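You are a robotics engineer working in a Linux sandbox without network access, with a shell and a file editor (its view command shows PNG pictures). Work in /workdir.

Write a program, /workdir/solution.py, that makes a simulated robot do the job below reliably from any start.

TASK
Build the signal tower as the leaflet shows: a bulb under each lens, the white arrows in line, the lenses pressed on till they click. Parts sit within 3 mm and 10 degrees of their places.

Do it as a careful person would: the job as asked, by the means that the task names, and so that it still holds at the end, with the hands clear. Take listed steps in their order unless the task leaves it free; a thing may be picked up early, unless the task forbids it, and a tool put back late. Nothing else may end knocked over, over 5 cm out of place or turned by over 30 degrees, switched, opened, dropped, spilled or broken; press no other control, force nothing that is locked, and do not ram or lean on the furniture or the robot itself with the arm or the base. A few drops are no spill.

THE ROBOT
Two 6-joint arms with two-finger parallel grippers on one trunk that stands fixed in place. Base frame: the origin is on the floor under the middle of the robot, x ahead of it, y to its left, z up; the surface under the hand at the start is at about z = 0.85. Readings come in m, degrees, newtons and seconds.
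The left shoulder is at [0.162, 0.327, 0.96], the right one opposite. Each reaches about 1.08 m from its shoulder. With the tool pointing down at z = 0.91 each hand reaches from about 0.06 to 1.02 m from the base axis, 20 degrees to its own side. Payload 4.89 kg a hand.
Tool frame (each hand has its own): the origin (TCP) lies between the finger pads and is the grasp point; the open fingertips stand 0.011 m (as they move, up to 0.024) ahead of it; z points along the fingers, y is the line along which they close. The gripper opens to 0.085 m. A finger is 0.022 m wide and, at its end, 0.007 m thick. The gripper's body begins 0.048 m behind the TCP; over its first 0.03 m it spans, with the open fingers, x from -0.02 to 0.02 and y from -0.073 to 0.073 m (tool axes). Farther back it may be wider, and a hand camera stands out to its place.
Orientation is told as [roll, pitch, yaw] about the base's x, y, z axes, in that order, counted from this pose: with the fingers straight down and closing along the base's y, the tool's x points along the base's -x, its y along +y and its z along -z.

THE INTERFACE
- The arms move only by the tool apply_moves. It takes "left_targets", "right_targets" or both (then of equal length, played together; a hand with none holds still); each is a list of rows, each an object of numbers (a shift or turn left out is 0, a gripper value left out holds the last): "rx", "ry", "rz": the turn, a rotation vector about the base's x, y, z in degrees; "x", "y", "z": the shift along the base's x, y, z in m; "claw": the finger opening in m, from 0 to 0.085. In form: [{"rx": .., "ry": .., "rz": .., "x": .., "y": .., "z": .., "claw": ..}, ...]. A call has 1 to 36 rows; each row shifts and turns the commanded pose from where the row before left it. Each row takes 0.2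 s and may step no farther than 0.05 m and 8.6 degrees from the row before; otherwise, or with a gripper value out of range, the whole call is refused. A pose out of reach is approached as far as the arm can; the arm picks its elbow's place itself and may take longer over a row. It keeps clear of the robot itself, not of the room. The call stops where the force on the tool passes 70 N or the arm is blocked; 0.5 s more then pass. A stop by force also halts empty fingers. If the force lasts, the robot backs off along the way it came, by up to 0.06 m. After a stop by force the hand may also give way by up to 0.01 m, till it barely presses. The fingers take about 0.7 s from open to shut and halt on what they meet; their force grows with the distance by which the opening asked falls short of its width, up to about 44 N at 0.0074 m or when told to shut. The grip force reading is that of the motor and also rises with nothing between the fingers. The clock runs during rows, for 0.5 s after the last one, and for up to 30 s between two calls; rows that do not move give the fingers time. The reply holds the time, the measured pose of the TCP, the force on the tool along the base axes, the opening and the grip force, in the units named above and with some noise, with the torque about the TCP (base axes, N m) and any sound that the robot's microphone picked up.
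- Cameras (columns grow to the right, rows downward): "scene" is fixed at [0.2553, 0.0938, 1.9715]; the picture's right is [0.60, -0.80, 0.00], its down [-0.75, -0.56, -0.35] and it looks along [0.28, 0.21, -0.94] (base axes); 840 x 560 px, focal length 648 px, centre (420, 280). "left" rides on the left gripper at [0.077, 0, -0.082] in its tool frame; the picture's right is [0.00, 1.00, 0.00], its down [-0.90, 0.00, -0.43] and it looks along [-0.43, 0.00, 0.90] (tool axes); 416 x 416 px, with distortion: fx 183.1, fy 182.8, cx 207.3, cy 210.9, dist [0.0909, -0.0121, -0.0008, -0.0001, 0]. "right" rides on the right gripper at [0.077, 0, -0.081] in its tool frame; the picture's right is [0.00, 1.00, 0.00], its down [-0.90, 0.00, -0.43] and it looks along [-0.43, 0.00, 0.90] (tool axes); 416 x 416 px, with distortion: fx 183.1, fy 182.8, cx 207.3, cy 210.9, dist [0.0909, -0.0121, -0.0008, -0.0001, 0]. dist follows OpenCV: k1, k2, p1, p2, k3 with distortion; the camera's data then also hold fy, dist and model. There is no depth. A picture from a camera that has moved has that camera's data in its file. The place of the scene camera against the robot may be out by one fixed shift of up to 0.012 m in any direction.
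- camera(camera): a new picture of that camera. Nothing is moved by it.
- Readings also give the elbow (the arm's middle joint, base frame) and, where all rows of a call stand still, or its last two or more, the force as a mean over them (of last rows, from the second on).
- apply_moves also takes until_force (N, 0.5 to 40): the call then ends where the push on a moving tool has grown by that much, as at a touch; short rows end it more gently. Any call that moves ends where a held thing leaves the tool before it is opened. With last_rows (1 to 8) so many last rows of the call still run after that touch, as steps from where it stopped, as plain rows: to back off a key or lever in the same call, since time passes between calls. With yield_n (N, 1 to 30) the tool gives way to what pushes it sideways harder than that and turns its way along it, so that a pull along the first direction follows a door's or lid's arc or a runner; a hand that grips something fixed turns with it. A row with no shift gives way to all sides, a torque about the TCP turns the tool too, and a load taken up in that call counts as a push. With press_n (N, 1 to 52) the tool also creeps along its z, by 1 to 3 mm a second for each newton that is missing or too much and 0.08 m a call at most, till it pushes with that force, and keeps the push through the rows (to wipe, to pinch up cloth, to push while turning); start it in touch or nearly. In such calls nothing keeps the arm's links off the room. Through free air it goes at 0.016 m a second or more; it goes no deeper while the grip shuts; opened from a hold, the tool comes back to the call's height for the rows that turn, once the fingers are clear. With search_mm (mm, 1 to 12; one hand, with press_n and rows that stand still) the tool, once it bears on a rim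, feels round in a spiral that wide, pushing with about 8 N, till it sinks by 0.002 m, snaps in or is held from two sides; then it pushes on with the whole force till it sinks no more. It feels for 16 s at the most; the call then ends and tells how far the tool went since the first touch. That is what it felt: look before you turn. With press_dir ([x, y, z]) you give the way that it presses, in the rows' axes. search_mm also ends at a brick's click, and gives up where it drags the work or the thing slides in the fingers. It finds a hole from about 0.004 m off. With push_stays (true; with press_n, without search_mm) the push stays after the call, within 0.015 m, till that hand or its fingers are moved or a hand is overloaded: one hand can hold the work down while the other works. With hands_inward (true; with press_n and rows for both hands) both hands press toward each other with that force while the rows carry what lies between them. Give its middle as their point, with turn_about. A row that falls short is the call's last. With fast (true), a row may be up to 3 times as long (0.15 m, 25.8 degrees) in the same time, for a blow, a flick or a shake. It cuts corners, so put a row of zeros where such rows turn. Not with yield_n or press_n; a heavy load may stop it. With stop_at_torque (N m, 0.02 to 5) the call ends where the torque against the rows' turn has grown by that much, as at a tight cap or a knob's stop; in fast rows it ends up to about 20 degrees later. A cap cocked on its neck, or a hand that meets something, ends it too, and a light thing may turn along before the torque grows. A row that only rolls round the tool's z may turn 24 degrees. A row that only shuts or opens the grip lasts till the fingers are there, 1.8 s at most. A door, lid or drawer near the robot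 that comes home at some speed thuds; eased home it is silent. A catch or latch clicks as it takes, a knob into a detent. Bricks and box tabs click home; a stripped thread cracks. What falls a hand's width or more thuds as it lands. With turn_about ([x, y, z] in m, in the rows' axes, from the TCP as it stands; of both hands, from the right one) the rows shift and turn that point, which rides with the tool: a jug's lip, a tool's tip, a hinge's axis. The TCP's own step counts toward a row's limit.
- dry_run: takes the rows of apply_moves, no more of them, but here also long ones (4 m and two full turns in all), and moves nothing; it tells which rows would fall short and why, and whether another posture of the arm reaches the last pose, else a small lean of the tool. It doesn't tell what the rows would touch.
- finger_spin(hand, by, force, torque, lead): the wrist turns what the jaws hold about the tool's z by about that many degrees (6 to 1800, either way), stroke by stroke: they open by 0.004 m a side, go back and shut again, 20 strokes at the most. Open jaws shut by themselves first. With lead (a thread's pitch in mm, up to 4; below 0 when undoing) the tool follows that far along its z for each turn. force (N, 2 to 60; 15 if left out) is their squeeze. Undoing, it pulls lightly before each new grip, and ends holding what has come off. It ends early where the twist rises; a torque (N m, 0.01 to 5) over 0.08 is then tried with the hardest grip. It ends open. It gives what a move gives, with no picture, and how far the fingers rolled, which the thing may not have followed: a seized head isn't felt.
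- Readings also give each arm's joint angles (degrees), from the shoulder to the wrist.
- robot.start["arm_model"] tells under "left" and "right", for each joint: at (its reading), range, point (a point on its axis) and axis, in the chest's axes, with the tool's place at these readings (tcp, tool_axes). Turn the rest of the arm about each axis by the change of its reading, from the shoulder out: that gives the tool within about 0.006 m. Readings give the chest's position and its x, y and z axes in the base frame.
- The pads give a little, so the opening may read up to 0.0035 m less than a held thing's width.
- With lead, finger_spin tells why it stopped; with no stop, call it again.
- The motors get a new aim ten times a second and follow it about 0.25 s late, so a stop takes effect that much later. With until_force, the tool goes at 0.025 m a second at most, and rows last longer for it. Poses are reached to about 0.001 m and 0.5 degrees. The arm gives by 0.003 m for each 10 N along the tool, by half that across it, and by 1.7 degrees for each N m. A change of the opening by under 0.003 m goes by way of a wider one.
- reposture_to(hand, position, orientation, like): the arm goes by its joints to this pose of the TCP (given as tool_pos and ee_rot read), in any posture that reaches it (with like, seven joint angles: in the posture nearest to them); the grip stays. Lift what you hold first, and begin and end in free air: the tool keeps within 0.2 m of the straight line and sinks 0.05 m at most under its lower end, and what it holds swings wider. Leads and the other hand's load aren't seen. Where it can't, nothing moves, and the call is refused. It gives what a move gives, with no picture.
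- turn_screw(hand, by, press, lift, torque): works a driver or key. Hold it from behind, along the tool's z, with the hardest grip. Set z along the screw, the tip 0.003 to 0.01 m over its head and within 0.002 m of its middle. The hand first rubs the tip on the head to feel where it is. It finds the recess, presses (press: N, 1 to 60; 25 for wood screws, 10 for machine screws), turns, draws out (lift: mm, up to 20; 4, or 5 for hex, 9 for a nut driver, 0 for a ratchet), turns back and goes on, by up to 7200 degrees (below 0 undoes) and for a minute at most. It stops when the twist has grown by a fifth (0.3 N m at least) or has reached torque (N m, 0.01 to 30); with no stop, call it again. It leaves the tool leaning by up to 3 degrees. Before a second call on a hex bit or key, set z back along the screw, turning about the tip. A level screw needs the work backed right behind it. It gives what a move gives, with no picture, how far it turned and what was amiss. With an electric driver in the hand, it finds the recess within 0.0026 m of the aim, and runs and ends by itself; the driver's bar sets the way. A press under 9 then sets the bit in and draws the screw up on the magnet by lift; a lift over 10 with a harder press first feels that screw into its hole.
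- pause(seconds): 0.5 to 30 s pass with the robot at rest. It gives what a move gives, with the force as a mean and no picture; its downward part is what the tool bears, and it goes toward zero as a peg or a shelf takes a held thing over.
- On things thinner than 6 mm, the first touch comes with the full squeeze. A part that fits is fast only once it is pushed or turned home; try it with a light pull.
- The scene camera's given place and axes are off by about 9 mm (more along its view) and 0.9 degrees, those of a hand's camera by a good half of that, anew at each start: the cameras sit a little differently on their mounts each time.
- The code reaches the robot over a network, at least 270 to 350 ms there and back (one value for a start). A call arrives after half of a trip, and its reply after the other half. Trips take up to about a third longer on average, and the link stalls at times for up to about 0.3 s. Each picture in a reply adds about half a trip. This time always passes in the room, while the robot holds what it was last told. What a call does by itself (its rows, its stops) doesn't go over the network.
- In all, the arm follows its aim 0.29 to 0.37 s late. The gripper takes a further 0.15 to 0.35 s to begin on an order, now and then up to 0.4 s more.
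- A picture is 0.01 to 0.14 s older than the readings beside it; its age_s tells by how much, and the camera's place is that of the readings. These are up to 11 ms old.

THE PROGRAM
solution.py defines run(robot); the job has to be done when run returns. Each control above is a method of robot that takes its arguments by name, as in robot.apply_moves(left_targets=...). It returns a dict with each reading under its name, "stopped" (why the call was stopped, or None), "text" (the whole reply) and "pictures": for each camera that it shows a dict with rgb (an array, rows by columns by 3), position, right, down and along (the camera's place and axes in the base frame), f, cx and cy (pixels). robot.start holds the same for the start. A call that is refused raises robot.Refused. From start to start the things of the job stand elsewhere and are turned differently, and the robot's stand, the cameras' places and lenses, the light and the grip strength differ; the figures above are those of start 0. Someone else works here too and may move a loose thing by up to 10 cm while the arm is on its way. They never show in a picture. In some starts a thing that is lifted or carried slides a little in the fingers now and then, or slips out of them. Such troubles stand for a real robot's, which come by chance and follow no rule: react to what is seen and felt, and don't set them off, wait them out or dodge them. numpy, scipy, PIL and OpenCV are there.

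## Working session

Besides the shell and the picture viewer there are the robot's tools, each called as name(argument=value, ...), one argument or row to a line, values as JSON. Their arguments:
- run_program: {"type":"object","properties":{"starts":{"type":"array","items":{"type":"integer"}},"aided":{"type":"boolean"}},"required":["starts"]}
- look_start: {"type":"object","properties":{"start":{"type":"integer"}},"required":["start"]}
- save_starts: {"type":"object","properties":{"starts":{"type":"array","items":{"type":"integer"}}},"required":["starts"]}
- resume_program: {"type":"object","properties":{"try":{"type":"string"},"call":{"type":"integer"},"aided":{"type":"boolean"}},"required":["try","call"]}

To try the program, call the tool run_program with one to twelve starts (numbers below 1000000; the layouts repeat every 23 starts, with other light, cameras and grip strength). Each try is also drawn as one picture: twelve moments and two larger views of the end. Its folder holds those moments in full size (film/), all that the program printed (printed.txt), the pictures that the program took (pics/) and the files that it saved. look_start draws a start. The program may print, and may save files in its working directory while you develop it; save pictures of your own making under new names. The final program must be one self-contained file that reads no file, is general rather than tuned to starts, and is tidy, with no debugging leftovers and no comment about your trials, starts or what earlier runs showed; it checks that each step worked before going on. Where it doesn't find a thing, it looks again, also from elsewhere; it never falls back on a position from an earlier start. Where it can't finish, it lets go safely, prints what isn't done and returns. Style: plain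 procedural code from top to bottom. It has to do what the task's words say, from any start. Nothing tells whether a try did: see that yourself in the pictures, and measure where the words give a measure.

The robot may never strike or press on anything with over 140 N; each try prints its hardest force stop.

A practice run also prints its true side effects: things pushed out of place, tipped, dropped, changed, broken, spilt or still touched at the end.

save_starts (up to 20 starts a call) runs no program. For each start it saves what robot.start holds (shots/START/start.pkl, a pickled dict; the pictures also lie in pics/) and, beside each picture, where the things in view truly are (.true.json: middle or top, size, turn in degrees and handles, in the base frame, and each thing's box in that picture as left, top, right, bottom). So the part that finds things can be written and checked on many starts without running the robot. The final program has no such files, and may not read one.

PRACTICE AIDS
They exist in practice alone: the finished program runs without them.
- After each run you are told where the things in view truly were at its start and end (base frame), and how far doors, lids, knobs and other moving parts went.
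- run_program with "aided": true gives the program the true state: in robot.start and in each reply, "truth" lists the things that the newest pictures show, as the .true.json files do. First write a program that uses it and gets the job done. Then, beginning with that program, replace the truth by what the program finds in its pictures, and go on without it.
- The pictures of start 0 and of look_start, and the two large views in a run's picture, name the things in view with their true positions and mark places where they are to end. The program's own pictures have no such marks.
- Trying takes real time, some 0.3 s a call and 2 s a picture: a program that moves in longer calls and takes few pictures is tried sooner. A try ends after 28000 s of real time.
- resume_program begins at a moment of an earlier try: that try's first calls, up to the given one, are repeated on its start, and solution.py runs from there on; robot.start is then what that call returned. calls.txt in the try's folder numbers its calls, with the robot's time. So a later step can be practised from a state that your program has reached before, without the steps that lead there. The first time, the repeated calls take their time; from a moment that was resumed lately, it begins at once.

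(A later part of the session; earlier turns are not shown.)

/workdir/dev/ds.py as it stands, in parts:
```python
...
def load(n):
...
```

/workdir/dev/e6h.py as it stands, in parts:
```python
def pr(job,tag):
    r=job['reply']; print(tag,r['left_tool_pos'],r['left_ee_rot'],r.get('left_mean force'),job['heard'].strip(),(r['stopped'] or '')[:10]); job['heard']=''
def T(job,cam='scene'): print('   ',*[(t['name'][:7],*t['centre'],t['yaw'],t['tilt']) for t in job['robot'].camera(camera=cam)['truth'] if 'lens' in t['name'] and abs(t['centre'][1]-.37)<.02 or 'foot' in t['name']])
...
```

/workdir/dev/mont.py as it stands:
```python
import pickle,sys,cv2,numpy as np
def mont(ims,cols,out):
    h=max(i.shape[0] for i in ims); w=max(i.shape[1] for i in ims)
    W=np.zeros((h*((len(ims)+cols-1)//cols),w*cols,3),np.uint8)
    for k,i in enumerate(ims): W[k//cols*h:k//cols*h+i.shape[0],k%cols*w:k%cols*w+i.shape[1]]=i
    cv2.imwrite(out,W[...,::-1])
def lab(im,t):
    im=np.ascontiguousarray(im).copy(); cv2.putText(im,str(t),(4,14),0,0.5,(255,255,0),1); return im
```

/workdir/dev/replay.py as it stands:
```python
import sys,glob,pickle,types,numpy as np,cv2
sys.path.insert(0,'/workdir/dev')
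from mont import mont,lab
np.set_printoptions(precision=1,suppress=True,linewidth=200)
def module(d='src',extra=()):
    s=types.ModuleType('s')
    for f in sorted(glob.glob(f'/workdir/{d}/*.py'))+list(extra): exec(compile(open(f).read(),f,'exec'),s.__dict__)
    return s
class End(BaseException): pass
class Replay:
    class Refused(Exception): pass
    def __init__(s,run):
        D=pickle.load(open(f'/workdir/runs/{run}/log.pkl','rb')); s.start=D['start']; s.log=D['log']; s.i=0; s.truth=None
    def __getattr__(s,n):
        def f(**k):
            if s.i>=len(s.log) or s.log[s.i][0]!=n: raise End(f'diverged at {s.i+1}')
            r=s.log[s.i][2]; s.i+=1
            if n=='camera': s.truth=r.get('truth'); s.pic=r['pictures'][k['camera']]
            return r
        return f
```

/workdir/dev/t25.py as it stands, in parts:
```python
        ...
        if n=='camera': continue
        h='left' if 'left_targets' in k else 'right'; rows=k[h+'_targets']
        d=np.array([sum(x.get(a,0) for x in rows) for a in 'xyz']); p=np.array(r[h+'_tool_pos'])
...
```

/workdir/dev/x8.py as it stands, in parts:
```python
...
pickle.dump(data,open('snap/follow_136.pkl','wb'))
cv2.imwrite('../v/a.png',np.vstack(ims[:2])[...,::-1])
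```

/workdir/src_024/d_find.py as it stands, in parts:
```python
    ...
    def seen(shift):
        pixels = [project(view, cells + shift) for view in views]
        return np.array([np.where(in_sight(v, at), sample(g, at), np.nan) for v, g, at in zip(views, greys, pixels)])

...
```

```bash
cd /workdir && cat > dev/t28.py <<'E'
import re,glob,numpy as np
np.set_printoptions(precision=2,suppress=True,linewidth=200)
D={}
for f in sorted(glob.glob('/workdir/runs/0*/trace.txt')):
    r=f.split('/')[3]
    if r<'015' or r[:3] in('019','020','021'): continue
    o=None; first=False; seen=set(); kind=''; done=0
    for l in open(f):
        m=re.search(r'calibrate.*True \[(.*?)\]',l)
        if m: o=np.array(list(map(float,m.group(1).split(',')))); a=np.radians(0 if o[1]>300 else -45); R=np.array([[np.cos(a),-np.sin(a),0],[np.sin(a),np.cos(a),0],[0,0,1]])
        if l.startswith('insert'): kind=str(done); first=kind not in seen; seen.add(kind)
        if re.match('finish_step.*True',l): done+=1
        m=re.search(r'tower -> None \[(.*?)\]',l)
        if m and first: D.setdefault(kind,[]).append((r,(np.array(list(map(float,m.group(1).split(','))))-o)@R)); first=False
        m=re.search(r'identify (\w+) \[3 views\] .* 0.0200 -> \w+\((\S+) (\S+) (\S+)',l)
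        if m: D.setdefault('seen '+kind,[]).append((r,(np.array(list(map(float,m.groups()[1:])))-o)@R))
for k,v in sorted(D.items()):
    A=np.array([x[1] for x in v]); n=np.hypot(A[:,0],A[:,1])
    print(k,len(A),A.mean(0)[:2],A.std(0)[:2],[(v[i][0][-7:],A[i,:2].round(1).tolist()) for i in np.argsort(-n)[:5]])
E
python3 dev/t28.py; cd dev; python3 - <<'E'
from replay import *
D=pickle.load(open('/workdir/runs/024_start136/log.pkl','rb'))['log']
ims=[];t=0;want=[112,299,314,630,644,837,875,932,1026,1120,1158,1175]
for i,(n,k,r) in enumerate(D):
    t=r.get('time',t)
    if n=='camera' and want and t>=want[0]-3:
        want.pop(0); im=r['pictures'][k['camera']]['rgb'][100:400,58:358].copy(); im=(255*(im/255)**.7).astype(np.uint8); cv2.putText(im,f'#{i+1} {t:.0f}s',(5,15),0,.5,(255,0,0),1); ims.append(im)
cv2.imwrite('../v/a.png',np.vstack([np.hstack(ims[i:i+4]) for i in (0,4,8)])[...,::-1])
E
```

```text
0 84 [-0.05  0.06] [0.17 0.18] [('start42', [-0.3, 0.4]), ('tart171', [0.4, 0.3]), ('start22', [-0.4, 0.3]), ('tart109', [0.1, -0.4]), ('start16', [-0.4, 0.0])]
1 81 [ 0.1 -0. ] [0.38 0.36] [('tart136', [3.1, -2.8]), ('_start5', [0.6, -0.2]), ('start42', [-0.2, 0.5]), ('start22', [-0.4, 0.3]), ('start15', [0.1, -0.5])]
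2 84 [0.01 0.04] [0.18 0.2 ] [('start15', [-0.1, -0.8]), ('start12', [-0.7, 0.1]), ('start22', [0.3, 0.5]), ('tart119', [0.1, 0.4]), ('tart114', [-0.2, 0.3])]
3 78 [ 0.2  -0.04] [0.15 0.16] [('start32', [0.3, 0.5]), ('tart127', [0.4, -0.3]), ('start43', [0.5, -0.2]), ('_start7', [0.3, -0.4]), ('tart131', [0.4, 0.3])]
4 78 [ 0.04 -0.01] [0.18 0.2 ] [('start20', [0.4, -0.5]), ('tart144', [0.1, 0.6]), ('start32', [0.6, -0.1]), ('start42', [-0.1, 0.5]), ('_start1', [0.2, -0.4])]
5 74 [ 0.19 -0.07] [0.16 0.14] [('start11', [0.5, -0.3]), ('tart133', [0.5, -0.2]), ('tart124', [0.4, -0.3]), ('start21', [0.5, -0.1]), ('tart119', [0.4, 0.2])]
seen 0 84 [0.09 0.02] [0.4  0.38] [('tart144', [-0.3, 0.9]), ('tart130', [0.7, 0.6]), ('start15', [0.2, -0.9]), ('_start1', [-0.9, -0.1]), ('start10', [-0.7, -0.3])]
seen 1 87 [ 0.03 -0.02] [0.28 0.22] [('tart120', [0.8, -0.1]), ('start21', [-0.7, -0.1]), ('start14', [-0.6, 0.0]), ('start62', [0.6, 0.0]), ('tart136', [-0.4, 0.5])]
seen 2 84 [ 0.1  -0.11] [0.43 0.43] [('tart120', [1.1, -0.1]), ('start42', [-0.3, 1.0]), ('start45', [0.9, -0.2]), ('tart110', [-0.1, -0.9]), ('start22', [0.7, 0.5])]
seen 3 84 [0.04 0.01] [0.29 0.26] [('_start1', [0.1, -0.8]), ('tart105', [0.3, -0.7]), ('start20', [0.6, 0.4]), ('tart121', [-0.4, -0.6]), ('_start5', [0.5, 0.5])]
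seen 4 80 [ 0.23 -0.09] [0.41 0.43] [('tart107', [1.2, 0.2]), ('start42', [0.7, 0.7]), ('tart115', [0.4, -0.9]), ('start20', [0.7, -0.6]), ('start34', [-0.3, -0.8])]
seen 5 87 [0.17 0.05] [0.3  0.25] [('start32', [0.6, 0.9]), ('tart120', [0.2, -0.7]), ('_start9', [0.6, -0.4]), ('tart171', [0.7, -0.0]), ('tart120', [0.3, -0.6])]
```

View /workdir/v/a.png

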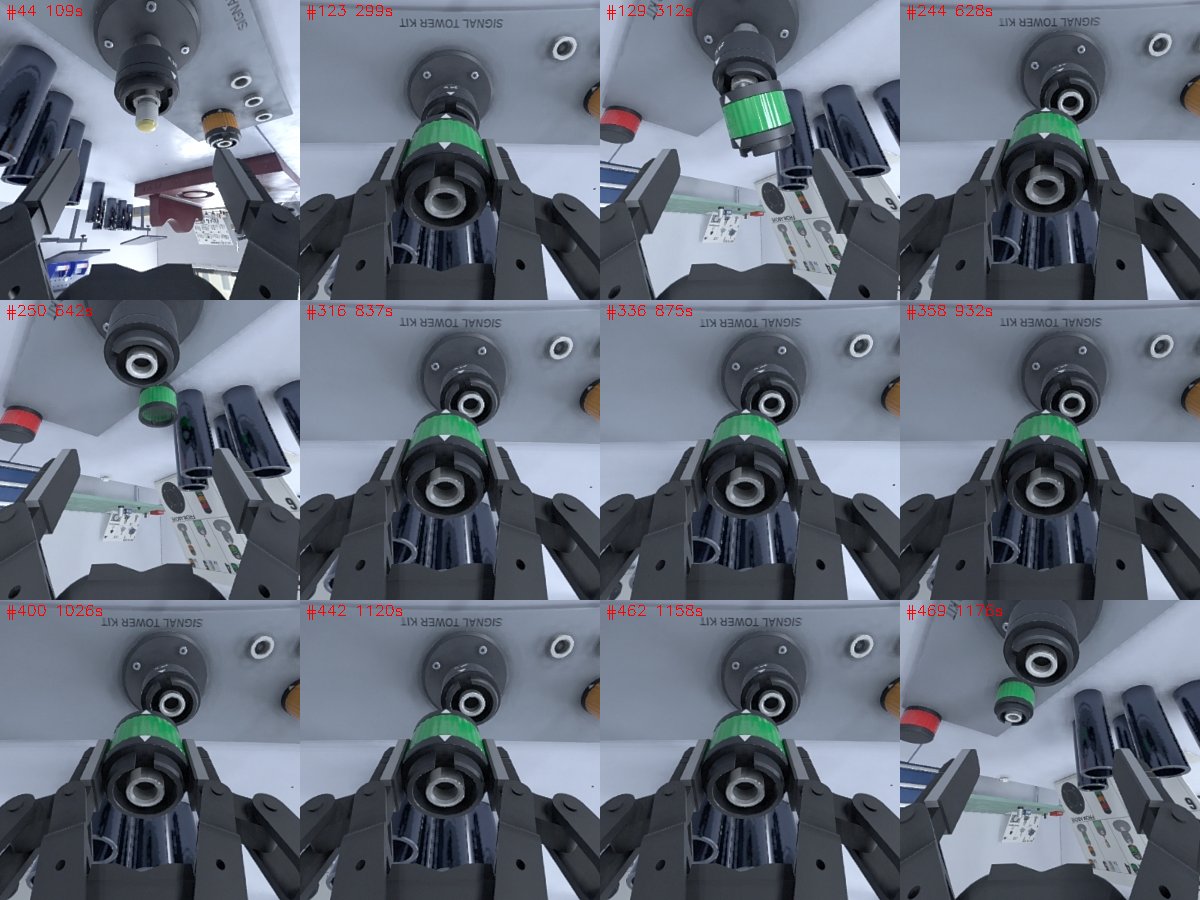

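```bash
cd /workdir && dev/tr.sh 024_start136 319 460 x | cut -c1-200 | grep -v "0.0300 ->  @" | head -30; cd dev; python3 - <<'E'
from replay import *
D=pickle.load(open('/workdir/runs/024_start136/log.pkl','rb'))['log']
ims=[];t=0
for i,(n,k,r) in enumerate(D):
    t=r.get('time',t)
    if not 122<i<165: continue
    if n!='camera': print(i+1,t,len(k['left_targets']),r['left_tool_pos'],r['left_ee_rot'],r['left_contact_force'],r['left_finger_gap'])
    elif len(ims)<12:
        im=cv2.resize(r['pictures'][k['camera']]['rgb'],(320,320),interpolation=cv2.INTER_AREA); im=(255*(im/255)**.7).astype(np.uint8); cv2.putText(im,f'#{i+1} {t:.0f}s',(5,15),0,.5,(255,0,0),1); ims.append(im)
cv2.imwrite('../v/a.png',np.vstack([np.hstack(ims[i:i+4]) for i in (0,4,8)])[...,::-1])
E
cat ../src/d_find.py
```

```text
finish_step  -> False  @319s
    pic #129
    pic #131
    pic #133
  identify green [0.533, 0.368, 0.962] 0.0200 ->  @319s
use_hand left ->  @319s
  pic #135
  pic #137
  pic #139
  pic #141
  pic #143
note_parts -> bulb(393.4 409.4 865.5 t0 a37 s0.83) bulb(394.6 550.2 865.6 t0 a37 s0.82) orange(534.6 553.0 887.2 t1 a38 s0.70) red(474.0 123.1 883.3 t1 a37 s0.80) @340s
  pic #145
  pic #147
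note_parts -> bulb(393.4 409.4 865.5 t0 a37 s0.83) bulb(394.6 550.2 865.6 t0 a37 s0.82) orange(534.6 553.0 887.2 t1 a38 s0.70) red(474.0 123.1 883.3 t1 a37 s0.80) @354s
  pic #149
  pic #151
note_parts -> bulb(393.4 409.4 865.5 t0 a37 s0.83) bulb(394.6 550.2 865.6 t0 a37 s0.82) orange(534.6 553.0 887.2 t1 a38 s0.70) red(474.0 123.1 883.3 t1 a37 s0.80) @363s
  pic #153
  pic #155
note_parts -> bulb(393.4 409.4 865.5 t0 a37 s0.83) bulb(394.6 550.2 865.6 t0 a37 s0.82) orange(534.6 553.0 887.2 t1 a38 s0.70) red(474.0 123.1 883.3 t1 a37 s0.80) @372s
  pic #157
  pic #159
  pic #161
  pic #163
  pic #165
  pic #167
note_parts -> bulb(393.4 409.4 865.5 t0 a37 s0.83) bulb(394.6 550.2 865.6 t0 a37 s0.82) orange(534.6 553.0 887.2 t1 a38 s0.70) red(474.0 123.1 883.3 t1 a37 s0.80) @399s
  pic #169
  pic #171
124 301.6 5 [0.5391, 0.3681, 0.9867] [-0.1, 6.3, 0.4] [-0.9, 0.2, 0.1] 0.0491
125 305.6 15 [0.5395, 0.3671, 0.9807] [0.4, 6.5, 0.5] [-0.1, -0.4, -1.0] 0.0491
126 307.3 2 [0.5393, 0.367, 0.9796] [0.4, 6.5, 0.5] [0.0, -0.4, 0.0] 0.0627
127 309.0 2 [0.5393, 0.367, 0.9796] [0.4, 6.5, 0.5] [0.5, 0.8, 0.4] 0.0848
128 312.2 11 [0.5344, 0.367, 1.0042] [-0.1, -29.1, -49.5] [0.0, 1.2, 0.0] 0.0848
130 315.7 10 [0.5344, 0.3676, 1.0033] [-0.2, -29.6, 0.4] [-0.2, -0.7, 0.6] 0.0848
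132 319.3 10 [0.5342, 0.3679, 1.0035] [0.1, -29.7, 50.7] [0.1, 0.7, -0.3] 0.0848
134 324.3 11 [0.4158, 0.5663, 1.094] [-0.2, 0.4, 0.6] [0.6, -0.6, -0.8] 0.0848
136 327.4 8 [0.4176, 0.3658, 1.0959] [0.2, 0.8, 0.7] [-0.2, 0.2, 0.1] 0.0848
138 330.4 8 [0.4204, 0.1658, 1.0943] [0.2, 0.3, 0.1] [0.5, -0.3, 0.1] 0.0848
140 334.3 12 [0.6289, 0.2172, 1.0959] [0.1, 0.5, 70.6] [0.1, 0.1, -0.4] 0.0848
142 340.0 21 [0.627, 0.5197, 1.0937] [0.0, 0.2, -69.2] [0.2, -0.9, 0.1] 0.0848
144 349.8 17 [0.3482, 0.0899, 0.9826] [0.0, -4.3, -39.5] [0.1, -0.6, -0.2] 0.0848
146 353.9 13 [0.3481, 0.0424, 0.9835] [-0.3, -4.2, 40.6] [0.2, 1.1, 0.2] 0.0848
148 358.7 15 [0.347, 0.2894, 0.9841] [0.3, -4.7, -39.5] [1.2, 0.3, -0.3] 0.0848
150 362.9 13 [0.3473, 0.2422, 0.9836] [-0.2, -4.7, 40.5] [0.1, 0.2, -0.4] 0.0848
152 368.0 15 [0.3447, 0.4895, 0.9833] [0.4, -4.4, -39.2] [-1.1, -0.4, 1.2] 0.0848
154 372.3 13 [0.3446, 0.4424, 0.9833] [0.0, -4.4, 40.5] [0.6, 1.0, -0.7] 0.0848
156 376.8 14 [0.3382, 0.681, 0.9838] [-0.3, -4.6, -24.3] [-1.0, -0.2, 0.1] 0.0848
158 380.8 12 [0.3423, 0.6428, 0.984] [0.1, -4.3, 40.1] [-0.7, 0.0, -0.6] 0.0848
160 386.2 19 [0.5183, 0.0347, 0.9832] [0.1, -4.7, 60.7] [0.2, 0.4, 0.0] 0.0848
162 390.3 13 [0.5651, 0.0434, 0.9837] [0.0, -4.4, 140.5] [0.1, 0.0, 0.6] 0.0848
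164 394.5 13 [0.5166, 0.2353, 0.9835] [0.2, -4.8, 60.7] [-0.7, -0.6, -0.2] 0.0848
# ---------------------------------------------------------------- finding things

def colour_map(view, kind):
    """How surely each pixel has the part's colour."""
    if kind not in view:
        hue, saturation, value = cv2.split(cv2.cvtColor(cv2.GaussianBlur(view["rgb"], (0, 0), 0.6), cv2.COLOR_RGB2HSV))
        low, high = HUES[kind]
        off_hue = np.abs(wrap(hue - (low + high) / 2)) - (high - low) / 2
        vivid = ramp(saturation, 0.13, 0.26) * ramp(saturation * value, 0.04, 0.08)
        view[kind] = np.float32(ramp(off_hue, 3, -1) * vivid)
    return view[kind]


def likeness(part, view, places):
    """How much the view looks as if the part stood at each of the places (0 to 1), and whether it shows them."""
    kind, eye = part["kind"], eye_in_part(part, view)
    pixels, middle = project(view, places), project(view, part["middle"])
    shown = in_sight(view, pixels)
    if not shown.any() or np.abs(middle - view["centre"]).max() > 1.2 * view["centre"].max():
        return np.zeros(len(places)), np.zeros(len(places), bool)
    corners = np.array(list(itertools.product((-1, 1), repeat=3))) * [RADIUS[kind], RADIUS[kind], HEIGHT[kind] / 2]
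    half = int(min(90, np.abs(project(view, part["middle"] + corners @ part["axes"].T) - middle).max())) + 3
    patch = np.stack(np.meshgrid(*[np.arange(-half, half + 1)] * 2), axis=-1)
    material = cast(kind, eye, rays_through(view, middle + patch) @ part["axes"]).reshape(patch.shape[:2])
    window = cv2.dilate(np.float32(material != NOTHING), np.ones((3, 3)), iterations=2 + half // 15)
    shade = np.float32([0.65, 0.15, 0.4, 0.7, 0.55, 0.35, 0.1])[material]
    shade = (shade - np.average(shade, weights=window)) * window
    coloured = np.float32((material == COLOUR) | (material == INSIDE))

    low = np.floor(pixels[shown].min(axis=0)) - 1
    size = np.ceil(pixels[shown].max(axis=0) - low).astype(int) + 2 + 2 * half

    def correlate(image, template):
        area = cv2.getRectSubPix(image, tuple(map(int, size)), tuple(low - half + (size - 1) / 2))
        return sample(cv2.matchTemplate(area, np.float32(template), cv2.TM_CCORR), pixels - low)

    grey = np.minimum(brightness(view["rgb"]), 0.7)
    spread = correlate(grey ** 2, window) - correlate(grey, window) ** 2 / window.sum()
    score = correlate(grey, shade) / np.sqrt((np.abs(spread) + 0.002 * window.sum()) * np.sum(shade ** 2) + 1e-9)
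    if kind != "foot":
        colour = colour_map(view, kind)
        overlap = 2 * correlate(colour, coloured) / (coloured.sum() + correlate(colour, window) + 2)
        score = overlap if kind == "bulb" else (score + overlap) / 2
    return score * shown, shown


def grid(xs, ys):
    return np.stack(np.meshgrid(xs, ys, [0.0], indexing="ij"), axis=-1)[:, :, 0]


def fit_loose(part, views, reaches=(5, 3, 2, 1.5)):
    """Fits a part at rest. A bulb is too faint to show a small tilt: it is taken to stand or to lie flat."""
    freedom = None
    if part["kind"] == "bulb":
        freedom = freedoms(np.diag([0.01, 0.01, 0.0006]), [0.3 * UP] if part["axes"][2, 2] < 0.7 else [])
    return fit_edges(part, views, freedom, reaches)


def agreement(part, views):
    """The part's likeness in each of the views that show it."""
    scores = [likeness(part, view, part["middle"][None]) for view in views]
    return [score[0] for score, shown in scores if shown[0]]


def identify(job, kind, views, near, radius):
    """The part that best explains the views near a place, whichever way up it rests; None if there is none."""
    steps = np.arange(-radius, radius, 0.001 if kind == "bulb" else 0.002)
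    spots = (grid(steps, steps) + [near[0], near[1], job["board_origin"][2]]).reshape(-1, 3)
    if on_tower(job, near):
        spots = np.vstack([spots + (to_board(job, seat_of(job))[2] + rise) * UP for rise in (0, COLLAR)])
    else:
        beyond = outside_board(job, spots)
        on_flange = np.linalg.norm(to_board(job, spots), axis=1) < RADIUS["foot"]
        spots = np.vstack([spots[beyond > -0.006], spots[beyond < 0.006] + BOARD_THICKNESS * UP,
                           spots[on_flange] + 2 * BOARD_THICKNESS * UP])
    axes = [UP] + [heading(degrees) for degrees in range(0, 360, 30)]
    if kind != "bulb":
        axes += [-UP] + [sign * turn(heading(degrees), 17) @ UP for degrees in range(0, 360, 60) for sign in (1, -1)]
    guesses = []
    for axis in axes:
        places = spots + half_height(kind, axis) * UP
        guess = make_part(kind, places.mean(axis=0), axis)
        total = sum(likeness(guess, view, places)[0] for view in views)
        guesses.append((total.max(), make_part(kind, places[total.argmax()], axis)))
    guesses = [guess for _, guess in sorted(guesses, key=lambda guess: -guess[0])[:4]]
    if kind != "bulb":
        guesses.append(make_part(kind, guesses[0]["middle"], -guesses[0]["axes"][:, 2]))
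    best, best_score = None, 0.0
    for guess in guesses:
        part, matched = fit_loose(guess, views, (3, 2, 2, 1.5))
        scores = agreement(part, views)
        if scores and max(scores) > 0.55 and matched > 0.3 and np.mean(scores) + matched > best_score:
            best, best_score = dict(part, score=np.mean(scores)), np.mean(scores) + matched
    return best


def find_arrow(part, views):
    """The part with its x axis through its white arrow; None if the views don't show that."""
    kind = part["kind"]
    degrees = np.arange(360)
    outward = np.array([heading(d) for d in degrees]) @ part["axes"].T
    total, weight = np.zeros(360), np.zeros(360)
    for view in views:
        grey, eye = brightness(view["rgb"]), camera_pose(view)[0]
        contrasts = []
        for broad, tip in ARROWS[kind]:
            heights = (broad + np.array([0.15, 0.35, 0.55]) * (tip - broad)) / 1000 - HEIGHT[kind] / 2
            ring = part["middle"] + 0.0253 * outward + heights[:, None, None] * part["axes"][:, 2]
            pixels = project(view, ring)
            line = sample(grey, pixels).mean(axis=0)
            line = np.mean([np.roll(line, k) for k in range(-3, 4)], axis=0)
            beside = np.maximum(np.roll(line, 14), np.roll(line, -14))
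            contrasts.append((line - beside) / (line + beside + 0.1))
        square = np.sum(outward * unit(eye - ring[1]), axis=1) * in_sight(view, pixels[1])
        share = ramp(square, 0.1, 0.4)
        total += share * (np.min(contrasts, axis=0) + np.mean(contrasts, axis=0)) / 2
        weight += share
    score = total / (weight + 0.15)
    peak = score.argmax()
    if score[peak] < 0.13:
        return None
    around = peak + np.arange(-8, 9)
    centre = np.average(around, weights=np.maximum(score[around % 360] - score[peak] / 2, 0))
    return dict(part, axes=part["axes"] @ turn(UP, centre), arrow=True)


def coloured_spots(job, kind, views):
    """Places near the board that show the part's colour though no such part is known there, the best first."""
    known = job["parts"] + [seated(job, step) for step in range(job["done"])]
    known += [as_held(job["load"], *tool_pose(job))] if job["load"] else []
    known = [part["middle"] for part in known if part["kind"] == kind]
    found = []
    for view in views:
        _, _, stats, middles = cv2.connectedComponentsWithStats(np.uint8(colour_map(view, kind) > 0.3))
        eye = camera_pose(view)[0]
        for area, ray in zip(stats[1:, cv2.CC_STAT_AREA], rays_through(view, np.nan_to_num(middles))[1:]):
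            explained = any(np.linalg.norm(np.cross(place - eye, ray)) < 0.65 * HEIGHT[kind] for place in known)
            if explained or ray[2] > -0.35:
                continue
            distance = (job["board_origin"][2] + 0.025 - eye[2]) / ray[2]
            size = np.sqrt(area) * distance / view["focal"][0] / RADIUS[kind]
            local = to_board(job, eye + distance * ray)
            if 0.3 < size < 3 and local[0] > -0.4 and inside_zone(local) > 0:
                found.append((eye + distance * ray, min(size, 1.5)))
    spots = []
    while found:
        groups = [[f for f in found if np.linalg.norm(f[0] - place) < RADIUS[kind] + 0.015] for place, _ in found]
        group = max(groups, key=lambda members: sum(size for _, size in members))
        spots.append(np.mean([place for place, _ in group], axis=0))
        found = [f for f in found if not any(f is member for member in group)]
    return spots


def note_parts(job, views):
    """Notes the loose parts that the views show at new places."""
    for kind in dict.fromkeys(STEPS[job["done"]:]):
        found = [identify(job, kind, views, spot, 0.03) for spot in coloured_spots(job, kind, views)[:6]]
        for part in sorted(filter(None, found), key=lambda part: -part["score"]):
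            is_new = all(np.linalg.norm(part["middle"] - other["middle"]) > 1.8 * RADIUS[kind]
                         for other in job["parts"] if other["kind"] == kind)
            if is_new and part["score"] > (0.18 if kind == "bulb" else 0.45):
                job["parts"].append(part)


def forget(job, part):
    job["parts"] = [other for other in job["parts"] if other is not part]


def find_clutter(job, views):
    """Dark, tall things round the board as upright cylinders (x, y, radius, top): what no view sees through."""
    cell = 0.002
    cells = job["board_origin"] + grid(np.arange(-0.25, ZONE_FAR + 0.02, cell),
                                       np.arange(-ZONE_LEFT, ZONE_LEFT - 0.04, cell)) @ job["board_axes"].T
    light = [ramp(cv2.morphologyEx(view["rgb"].min(axis=2), cv2.MORPH_OPEN, np.ones((3, 3))), 0.35, 0.6)
             for view in views]

    def see_through(places, heights):
        through, seen = 0.1, 0.1
        for (view, image), height in itertools.product(zip(views, light), heights):
            pixels = project(view, places + height * UP)
            shown = in_sight(view, pixels)
            through, seen = through + sample(image, pixels) * shown, seen + shown
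        return np.sqrt(through / seen)

    clear = np.float32(np.minimum(see_through(cells, np.arange(0.035, 0.1, 0.015)), 0.7))
    distance = np.linalg.norm(grid(*[np.arange(-16, 17) * cell] * 2), axis=2)
    disc, ring = np.float32(distance < TUBE_RADIUS), np.float32(np.abs(distance - TUBE_RADIUS - 0.003) < 0.003)
    inner, outer = (cv2.filter2D(clear, -1, region / region.sum()) for region in (disc, ring))
    score = (outer - inner) / (inner + 0.3) * (inner < 0.42) * (outside_board(job, cells) > 0)
    clutter = []
    while score.max() > 0.13:
        best = np.unravel_index(score.argmax(), score.shape)
        apart, top = np.linalg.norm(cells - cells[best], axis=2), TUBE_HEIGHT
        inside = apart < TUBE_RADIUS
        while top < ZONE_ROOF and see_through(cells[inside], [top]).mean() < inner[best] + 0.25:
            top += 0.004
        clutter.append((*cells[best][:2], TUBE_RADIUS + 0.001, job["board_origin"][2] + top + 0.003))
        score[apart < 2 * TUBE_RADIUS] = 0
    return clutter


def find_boards(views):
    """Likely poses (place, degrees) of the kit board: an oblong darker than the table, black in its middle."""
    cell = 0.005
    cells = grid(np.arange(0.1, 1.3, cell), np.arange(-1.0, 1.0, cell)) + (TABLE_HEIGHT + BOARD_THICKNESS) * UP
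    around = grid(*[np.arange(-55, 56) * cell] * 2)
    greys = [cv2.GaussianBlur(brightness(view["rgb"]), (0, 0), 1) for view in views]

    def seen(shift):
        pixels = [project(view, cells + shift) for view in views]
        return np.array([np.where(in_sight(v, at), sample(g, at), np.nan) for v, g, at in zip(views, greys, pixels)])

    def count(signs, region):
        image = np.float32(np.nan_to_num(signs).max(axis=0))
        return cv2.filter2D(image, -1, np.float32(region), borderType=cv2.BORDER_CONSTANT)

    scores, angles = [], np.arange(0, 180, 3)
    for degrees in angles:
        outline = 0
        for side in (0, 1):
            outward = heading(degrees + 90 * side)
            ahead, behind = seen(0.008 * outward), seen(-0.008 * outward)
            within = np.abs(around @ np.cross(UP, outward)) < BOARD_HALF[1 - side]
            for sign, outer, inner in ((1, ahead, behind), (-1, behind, ahead)):
                edge = within * ramp(np.abs(sign * around @ outward - BOARD_HALF[side]), cell, 0)
                outline += count(ramp(outer / (inner + 0.01), 1.05, 1.2) * ramp(outer, 0.45, 0.6), edge)
        scores.append(outline * cell / (4 * BOARD_HALF.sum()))
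    distance, grey = np.linalg.norm(around, axis=2), seen(0)
    flange, table = distance < 0.045, (distance > 0.1) & (distance < 0.25)
    score = (np.max(scores, axis=0) * np.minimum(count(ramp(grey, 0.55, 0.4), flange / flange.sum()) / 0.7, 1)
             * np.minimum(count(ramp(grey, 0.6, 0.75), table / table.sum()) / 0.4, 1)
             * np.minimum(count(ramp(np.abs(grey - 0.6), 0.25, 0.15), (distance < 0.08) & ~flange) / 350, 1))
    boards = []
    while len(boards) < 3 and score.max() > 0.15:
        best = np.unravel_index(score.argmax(), score.shape)
        boards.append((cells[best], angles[np.argmax(scores, axis=0)[best]]))
        score[np.linalg.norm(cells - cells[best], axis=2) < 0.1] = 0
    return boards
```

View /workdir/v/a.png

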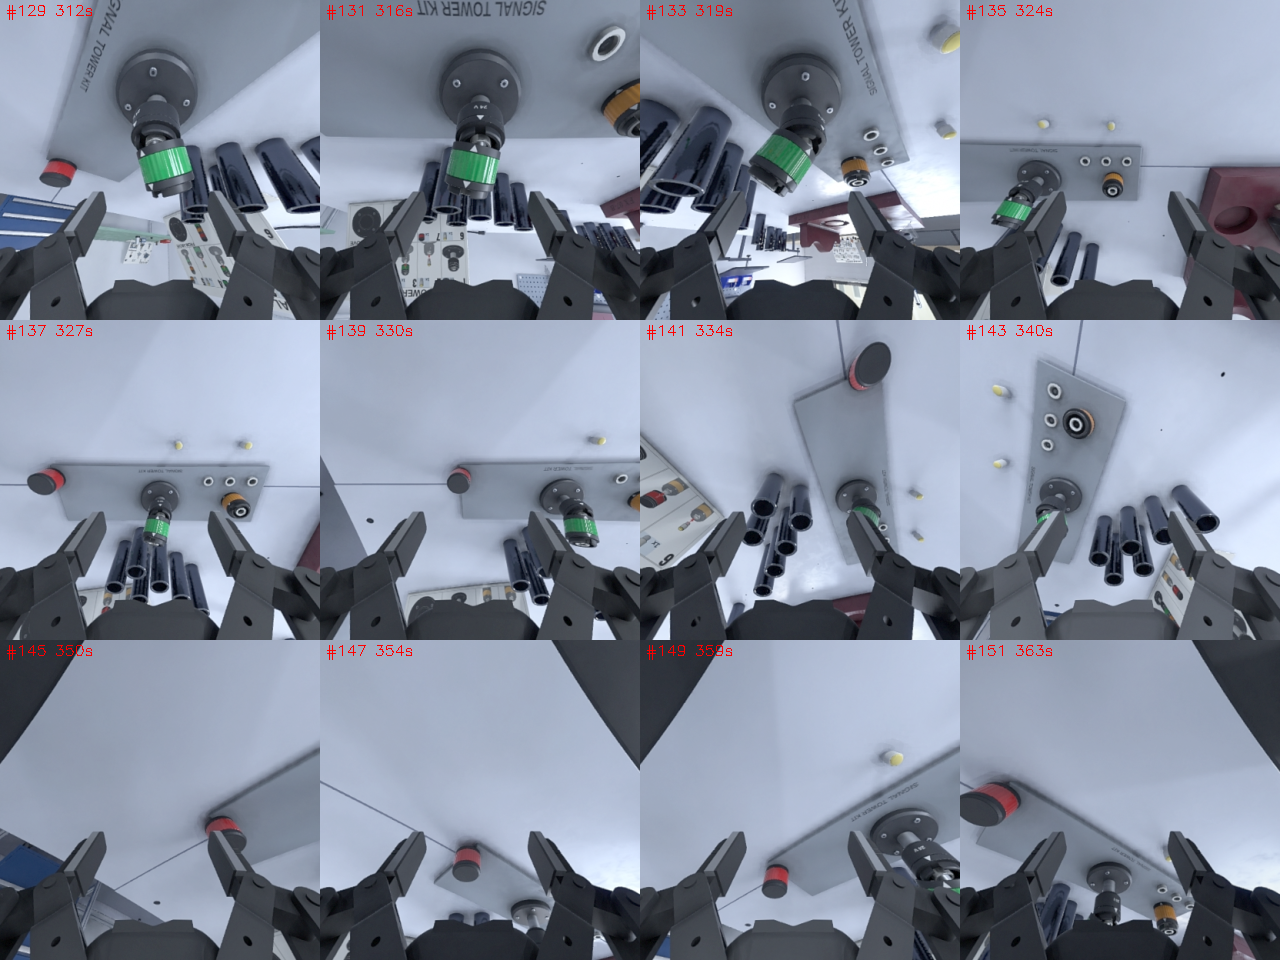

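```bash
cd /workdir && wc -l src/*.py && cat src/a_head.py src/b_geom.py
```

```text
   65 src/a_head.py
  110 src/b_geom.py
  215 src/c_vision.py
  240 src/d_find.py
  316 src/e_motion.py
  178 src/f_survey.py
  166 src/g_plan.py
  315 src/h_work.py
 1605 total
"""Builds the signal tower: bulb, green lens, bulb, orange lens, bulb, red lens."""
import functools
import itertools

import cv2
import numpy as np
from scipy.optimize import least_squares
from scipy.spatial.transform import Rotation

UP = np.array([0.0, 0.0, 1.0])
TOOL_DOWN = np.diag([-1.0, 1.0, -1.0])
HANDS = ("left", "right")
STEPS = ("bulb", "green", "bulb", "orange", "bulb", "red")
TABLE_HEIGHT = 0.85
WIDE_OPEN = 0.085
PRESSING_GAP = 0.009
RELEASE_PLAY = 0.014
DRAG_STROKE = 0.03

# Every part is a body of revolution. An outline runs through points of
# (radius in mm, height in mm, material of the stretch that ends there).
NOTHING, BLACK, COLOUR, WHITE, GREY, SHADED, INSIDE = range(7)
CROWN = [(24.3, 0, BLACK), (20.8, 0, BLACK), (20.8, 6, BLACK), (19.8, 7, BLACK), (17, 7, BLACK), (17, 0, BLACK),
         (10.1, 0, BLACK), (10.1, 3, SHADED), (10.1, 7.9, WHITE), (7.5, 7.9, WHITE), (6.4, 7, WHITE),
         (6.4, 3, WHITE), (6.4, 0, SHADED), (0, 0, BLACK)]
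SHELL = [(0, 37, BLACK), (21.5, 37, BLACK), (21.5, 32, BLACK), (21.5, 7.8, INSIDE), (21.5, 0, BLACK),
         (24.8, 0, BLACK), (24.8, 7.8, BLACK), (24.8, 32.6, COLOUR), (24.8, 39.4, BLACK)]
OPEN_LENS = SHELL + [(r, h + 40, m) for r, h, m in CROWN]
OUTLINE = {
    "green": OPEN_LENS,
    "orange": OPEN_LENS,
    "red": SHELL + [(22.2, 42, BLACK), (0, 42, BLACK)],
    "bulb": [(0, 0, GREY), (5.9, 0, GREY), (5.9, 12, GREY), (7.9, 12, WHITE), (7.9, 26.3, WHITE),
             (6.4, 27, WHITE), (6.4, 29, COLOUR), (5.4, 30, COLOUR), (0, 30, COLOUR)],
    "foot": [(50, 0, BLACK), (50, 8, BLACK), (46, 12, BLACK), (12.5, 12, BLACK), (12.5, 43, GREY), (23, 43, BLACK),
             (24.8, 45.5, BLACK), (24.8, 74.5, BLACK)] + [(r, h + 75, m) for r, h, m in CROWN],
}
HUES = {"green": (110, 160), "orange": (15, 37), "red": (-20, 10), "bulb": (40, 66)}
HEIGHT = {kind: max(h for _, h, _ in line) / 1000 for kind, line in OUTLINE.items()}
RADIUS = {kind: max(r for r, _, _ in line) / 1000 for kind, line in OUTLINE.items()}
# Heights of the white arrows' broad ends and tips, in mm.
ARROWS = {"green": [(7, 1), (33, 39)], "orange": [(7, 1), (33, 39)], "red": [(7, 1)], "foot": [(67, 73.5)]}
FOOT_SEAT = 0.075
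LENS_PITCH = 0.040
COLLAR = 0.008

# The kit board in its own frame: origin under the foot, x away from the foot's arrow.
BOARD_MIDDLE = np.array([-0.005, 0.0])
BOARD_HALF = np.array([0.08, 0.25])
BOARD_THICKNESS = 0.012
HOLDERS = [(-0.045, 0.11), (-0.045, 0.16), (-0.045, 0.21)]
TUBE_RADIUS, TUBE_HEIGHT = 0.024, 0.118
# The hand comes low only this near to the board; farther out it stays above ZONE_ROOF.
ZONE_FAR, ZONE_LEFT, ZONE_RIGHT, ZONE_ROOF = 0.29, 0.42, 0.6, 0.28
# On its way the hand stays above this height, below which a loose part may stand anywhere.
LOOSE_HEIGHT = 0.056
# Where the overviews aim (board frame) and from which bearing.
OVERVIEWS = [(-0.04, 0.2, 0), (-0.04, 0, 0), (-0.04, -0.2, 0), (0.12, -0.08, 70), (0.12, 0.08, -70)]

# Ways to hold a part: the height of the point held, how far that lies behind the fingertips and
# beside the middle of the pads, and a cost. The pads' corners get at a lying bulb or a far lens.
LENS_HOLDS = [(0.026, 0.014, 0, 0), (0.021, 0.012, 0, 25), (0.031, 0.005, 0.006, 70), (0.031, 0.005, -0.006, 70)]
BULB_HOLDS = [(0.021, 0.007, 0, 0), (0.020, 0.005, 0, 25), (0.021, 0.0042, 0.0068, 50), (0.021, 0.0042, -0.0068, 50)]


# ---------------------------------------------------------------- geometry

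def unit(v):
    return v / (np.linalg.norm(v, axis=-1, keepdims=True) + 1e-12)


def turn(axis, degrees):
    return cv2.Rodrigues(np.radians(degrees) * np.asarray(axis, float))[0]


def heading(degrees):
    return np.array([np.cos(np.radians(degrees)), np.sin(np.radians(degrees)), 0.0])


def azimuth(v):
    return np.degrees(np.arctan2(v[1], v[0]))


def wrap(degrees):
    return (degrees + 180) % 360 - 180


def angle_between(a, b):
    return np.degrees(np.arccos(np.clip(unit(a) @ unit(b), -1, 1)))


def frame_about(z, x=(0.8, 0.6, 0.01)):
    """Axes (as columns) with the given z and with x as near to the given one as may be."""
    z = unit(np.asarray(z, float))
    y = unit(np.cross(z, x))
    return np.column_stack([np.cross(y, z), y, z])


def make_part(kind, middle, axis=UP):
    """A part's z axis points to its top and, once 'arrow' is set, its x axis to its arrow."""
    return {"kind": kind, "middle": np.array(middle, float), "axes": frame_about(axis), "arrow": False}


def half_height(kind, axis):
    return HEIGHT[kind] / 2 * abs(axis[2]) + RADIUS[kind] * np.hypot(axis[0], axis[1])


def rims(part, margin=0.0):
    """Points round both ends of the part."""
    kind = part["kind"]
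    points = [(RADIUS[kind] + margin) * heading(degrees) + side * (HEIGHT[kind] / 2 + margin) * UP
              for degrees in range(0, 360, 30) for side in (-1, 1)]
    return part["middle"] + np.array(points) @ part["axes"].T


def to_board(job, points):
    return (points - job["board_origin"]) @ job["board_axes"]


def from_board(job, x, y, z=0.0):
    return job["board_origin"] + job["board_axes"] @ [x, y, z]


def outside_board(job, points):
    """Level distance from the board's edge; below zero over the board."""
    over = np.abs(to_board(job, points)[..., :2] - BOARD_MIDDLE) - BOARD_HALF
    return corner_distance(over[..., 0], over[..., 1])


def inside_zone(local):
    """How far points, given in the board's frame, are from the border of the working zone."""
    x, y, z = np.moveaxis(local, -1, 0)
    return np.min([ZONE_FAR + 0.3 * z - x, ZONE_LEFT - y, ZONE_RIGHT + y], axis=0)


def corner_distance(a, b):
    """Signed distance from the region where both a and b are below zero."""
    return np.hypot(np.maximum(a, 0), np.maximum(b, 0)) + np.minimum(np.maximum(a, b), 0)


def seat_of(job):
    """The middle of the face on which the next bulb and lens sit."""
    return from_board(job, 0, 0, BOARD_THICKNESS + FOOT_SEAT + LENS_PITCH * (job["done"] // 2))


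def seated(job, step):
    """The part of a step as it sits in the finished tower; step -1 is the foot."""
    kind, bottom = (STEPS[step], FOOT_SEAT + LENS_PITCH * (step // 2)) if step >= 0 else ("foot", 0)
    return {"kind": kind, "middle": from_board(job, 0, 0, BOARD_THICKNESS + bottom + HEIGHT[kind] / 2),
            "axes": job["board_axes"] @ turn(UP, 180), "arrow": True}


def tower_top(job):
    """The highest lens that is in place, or else the foot."""
    return seated(job, job["done"] // 2 * 2 - 1)


def on_tower(job, place):
    return to_board(job, place)[2] > BOARD_THICKNESS + FOOT_SEAT


def upright(part):
    return part["axes"][2, 2] > 0.8


def tool_for(part, grip):
    """The pose of the tool that holds the part so; a grip is the part's pose in the tool frame."""
    axes = part["axes"] @ grip["axes"].T
    return part["middle"] - axes @ grip["middle"], axes


def as_held(grip, place, axes):
    return dict(grip, middle=place + axes @ grip["middle"], axes=axes @ grip["axes"])
```

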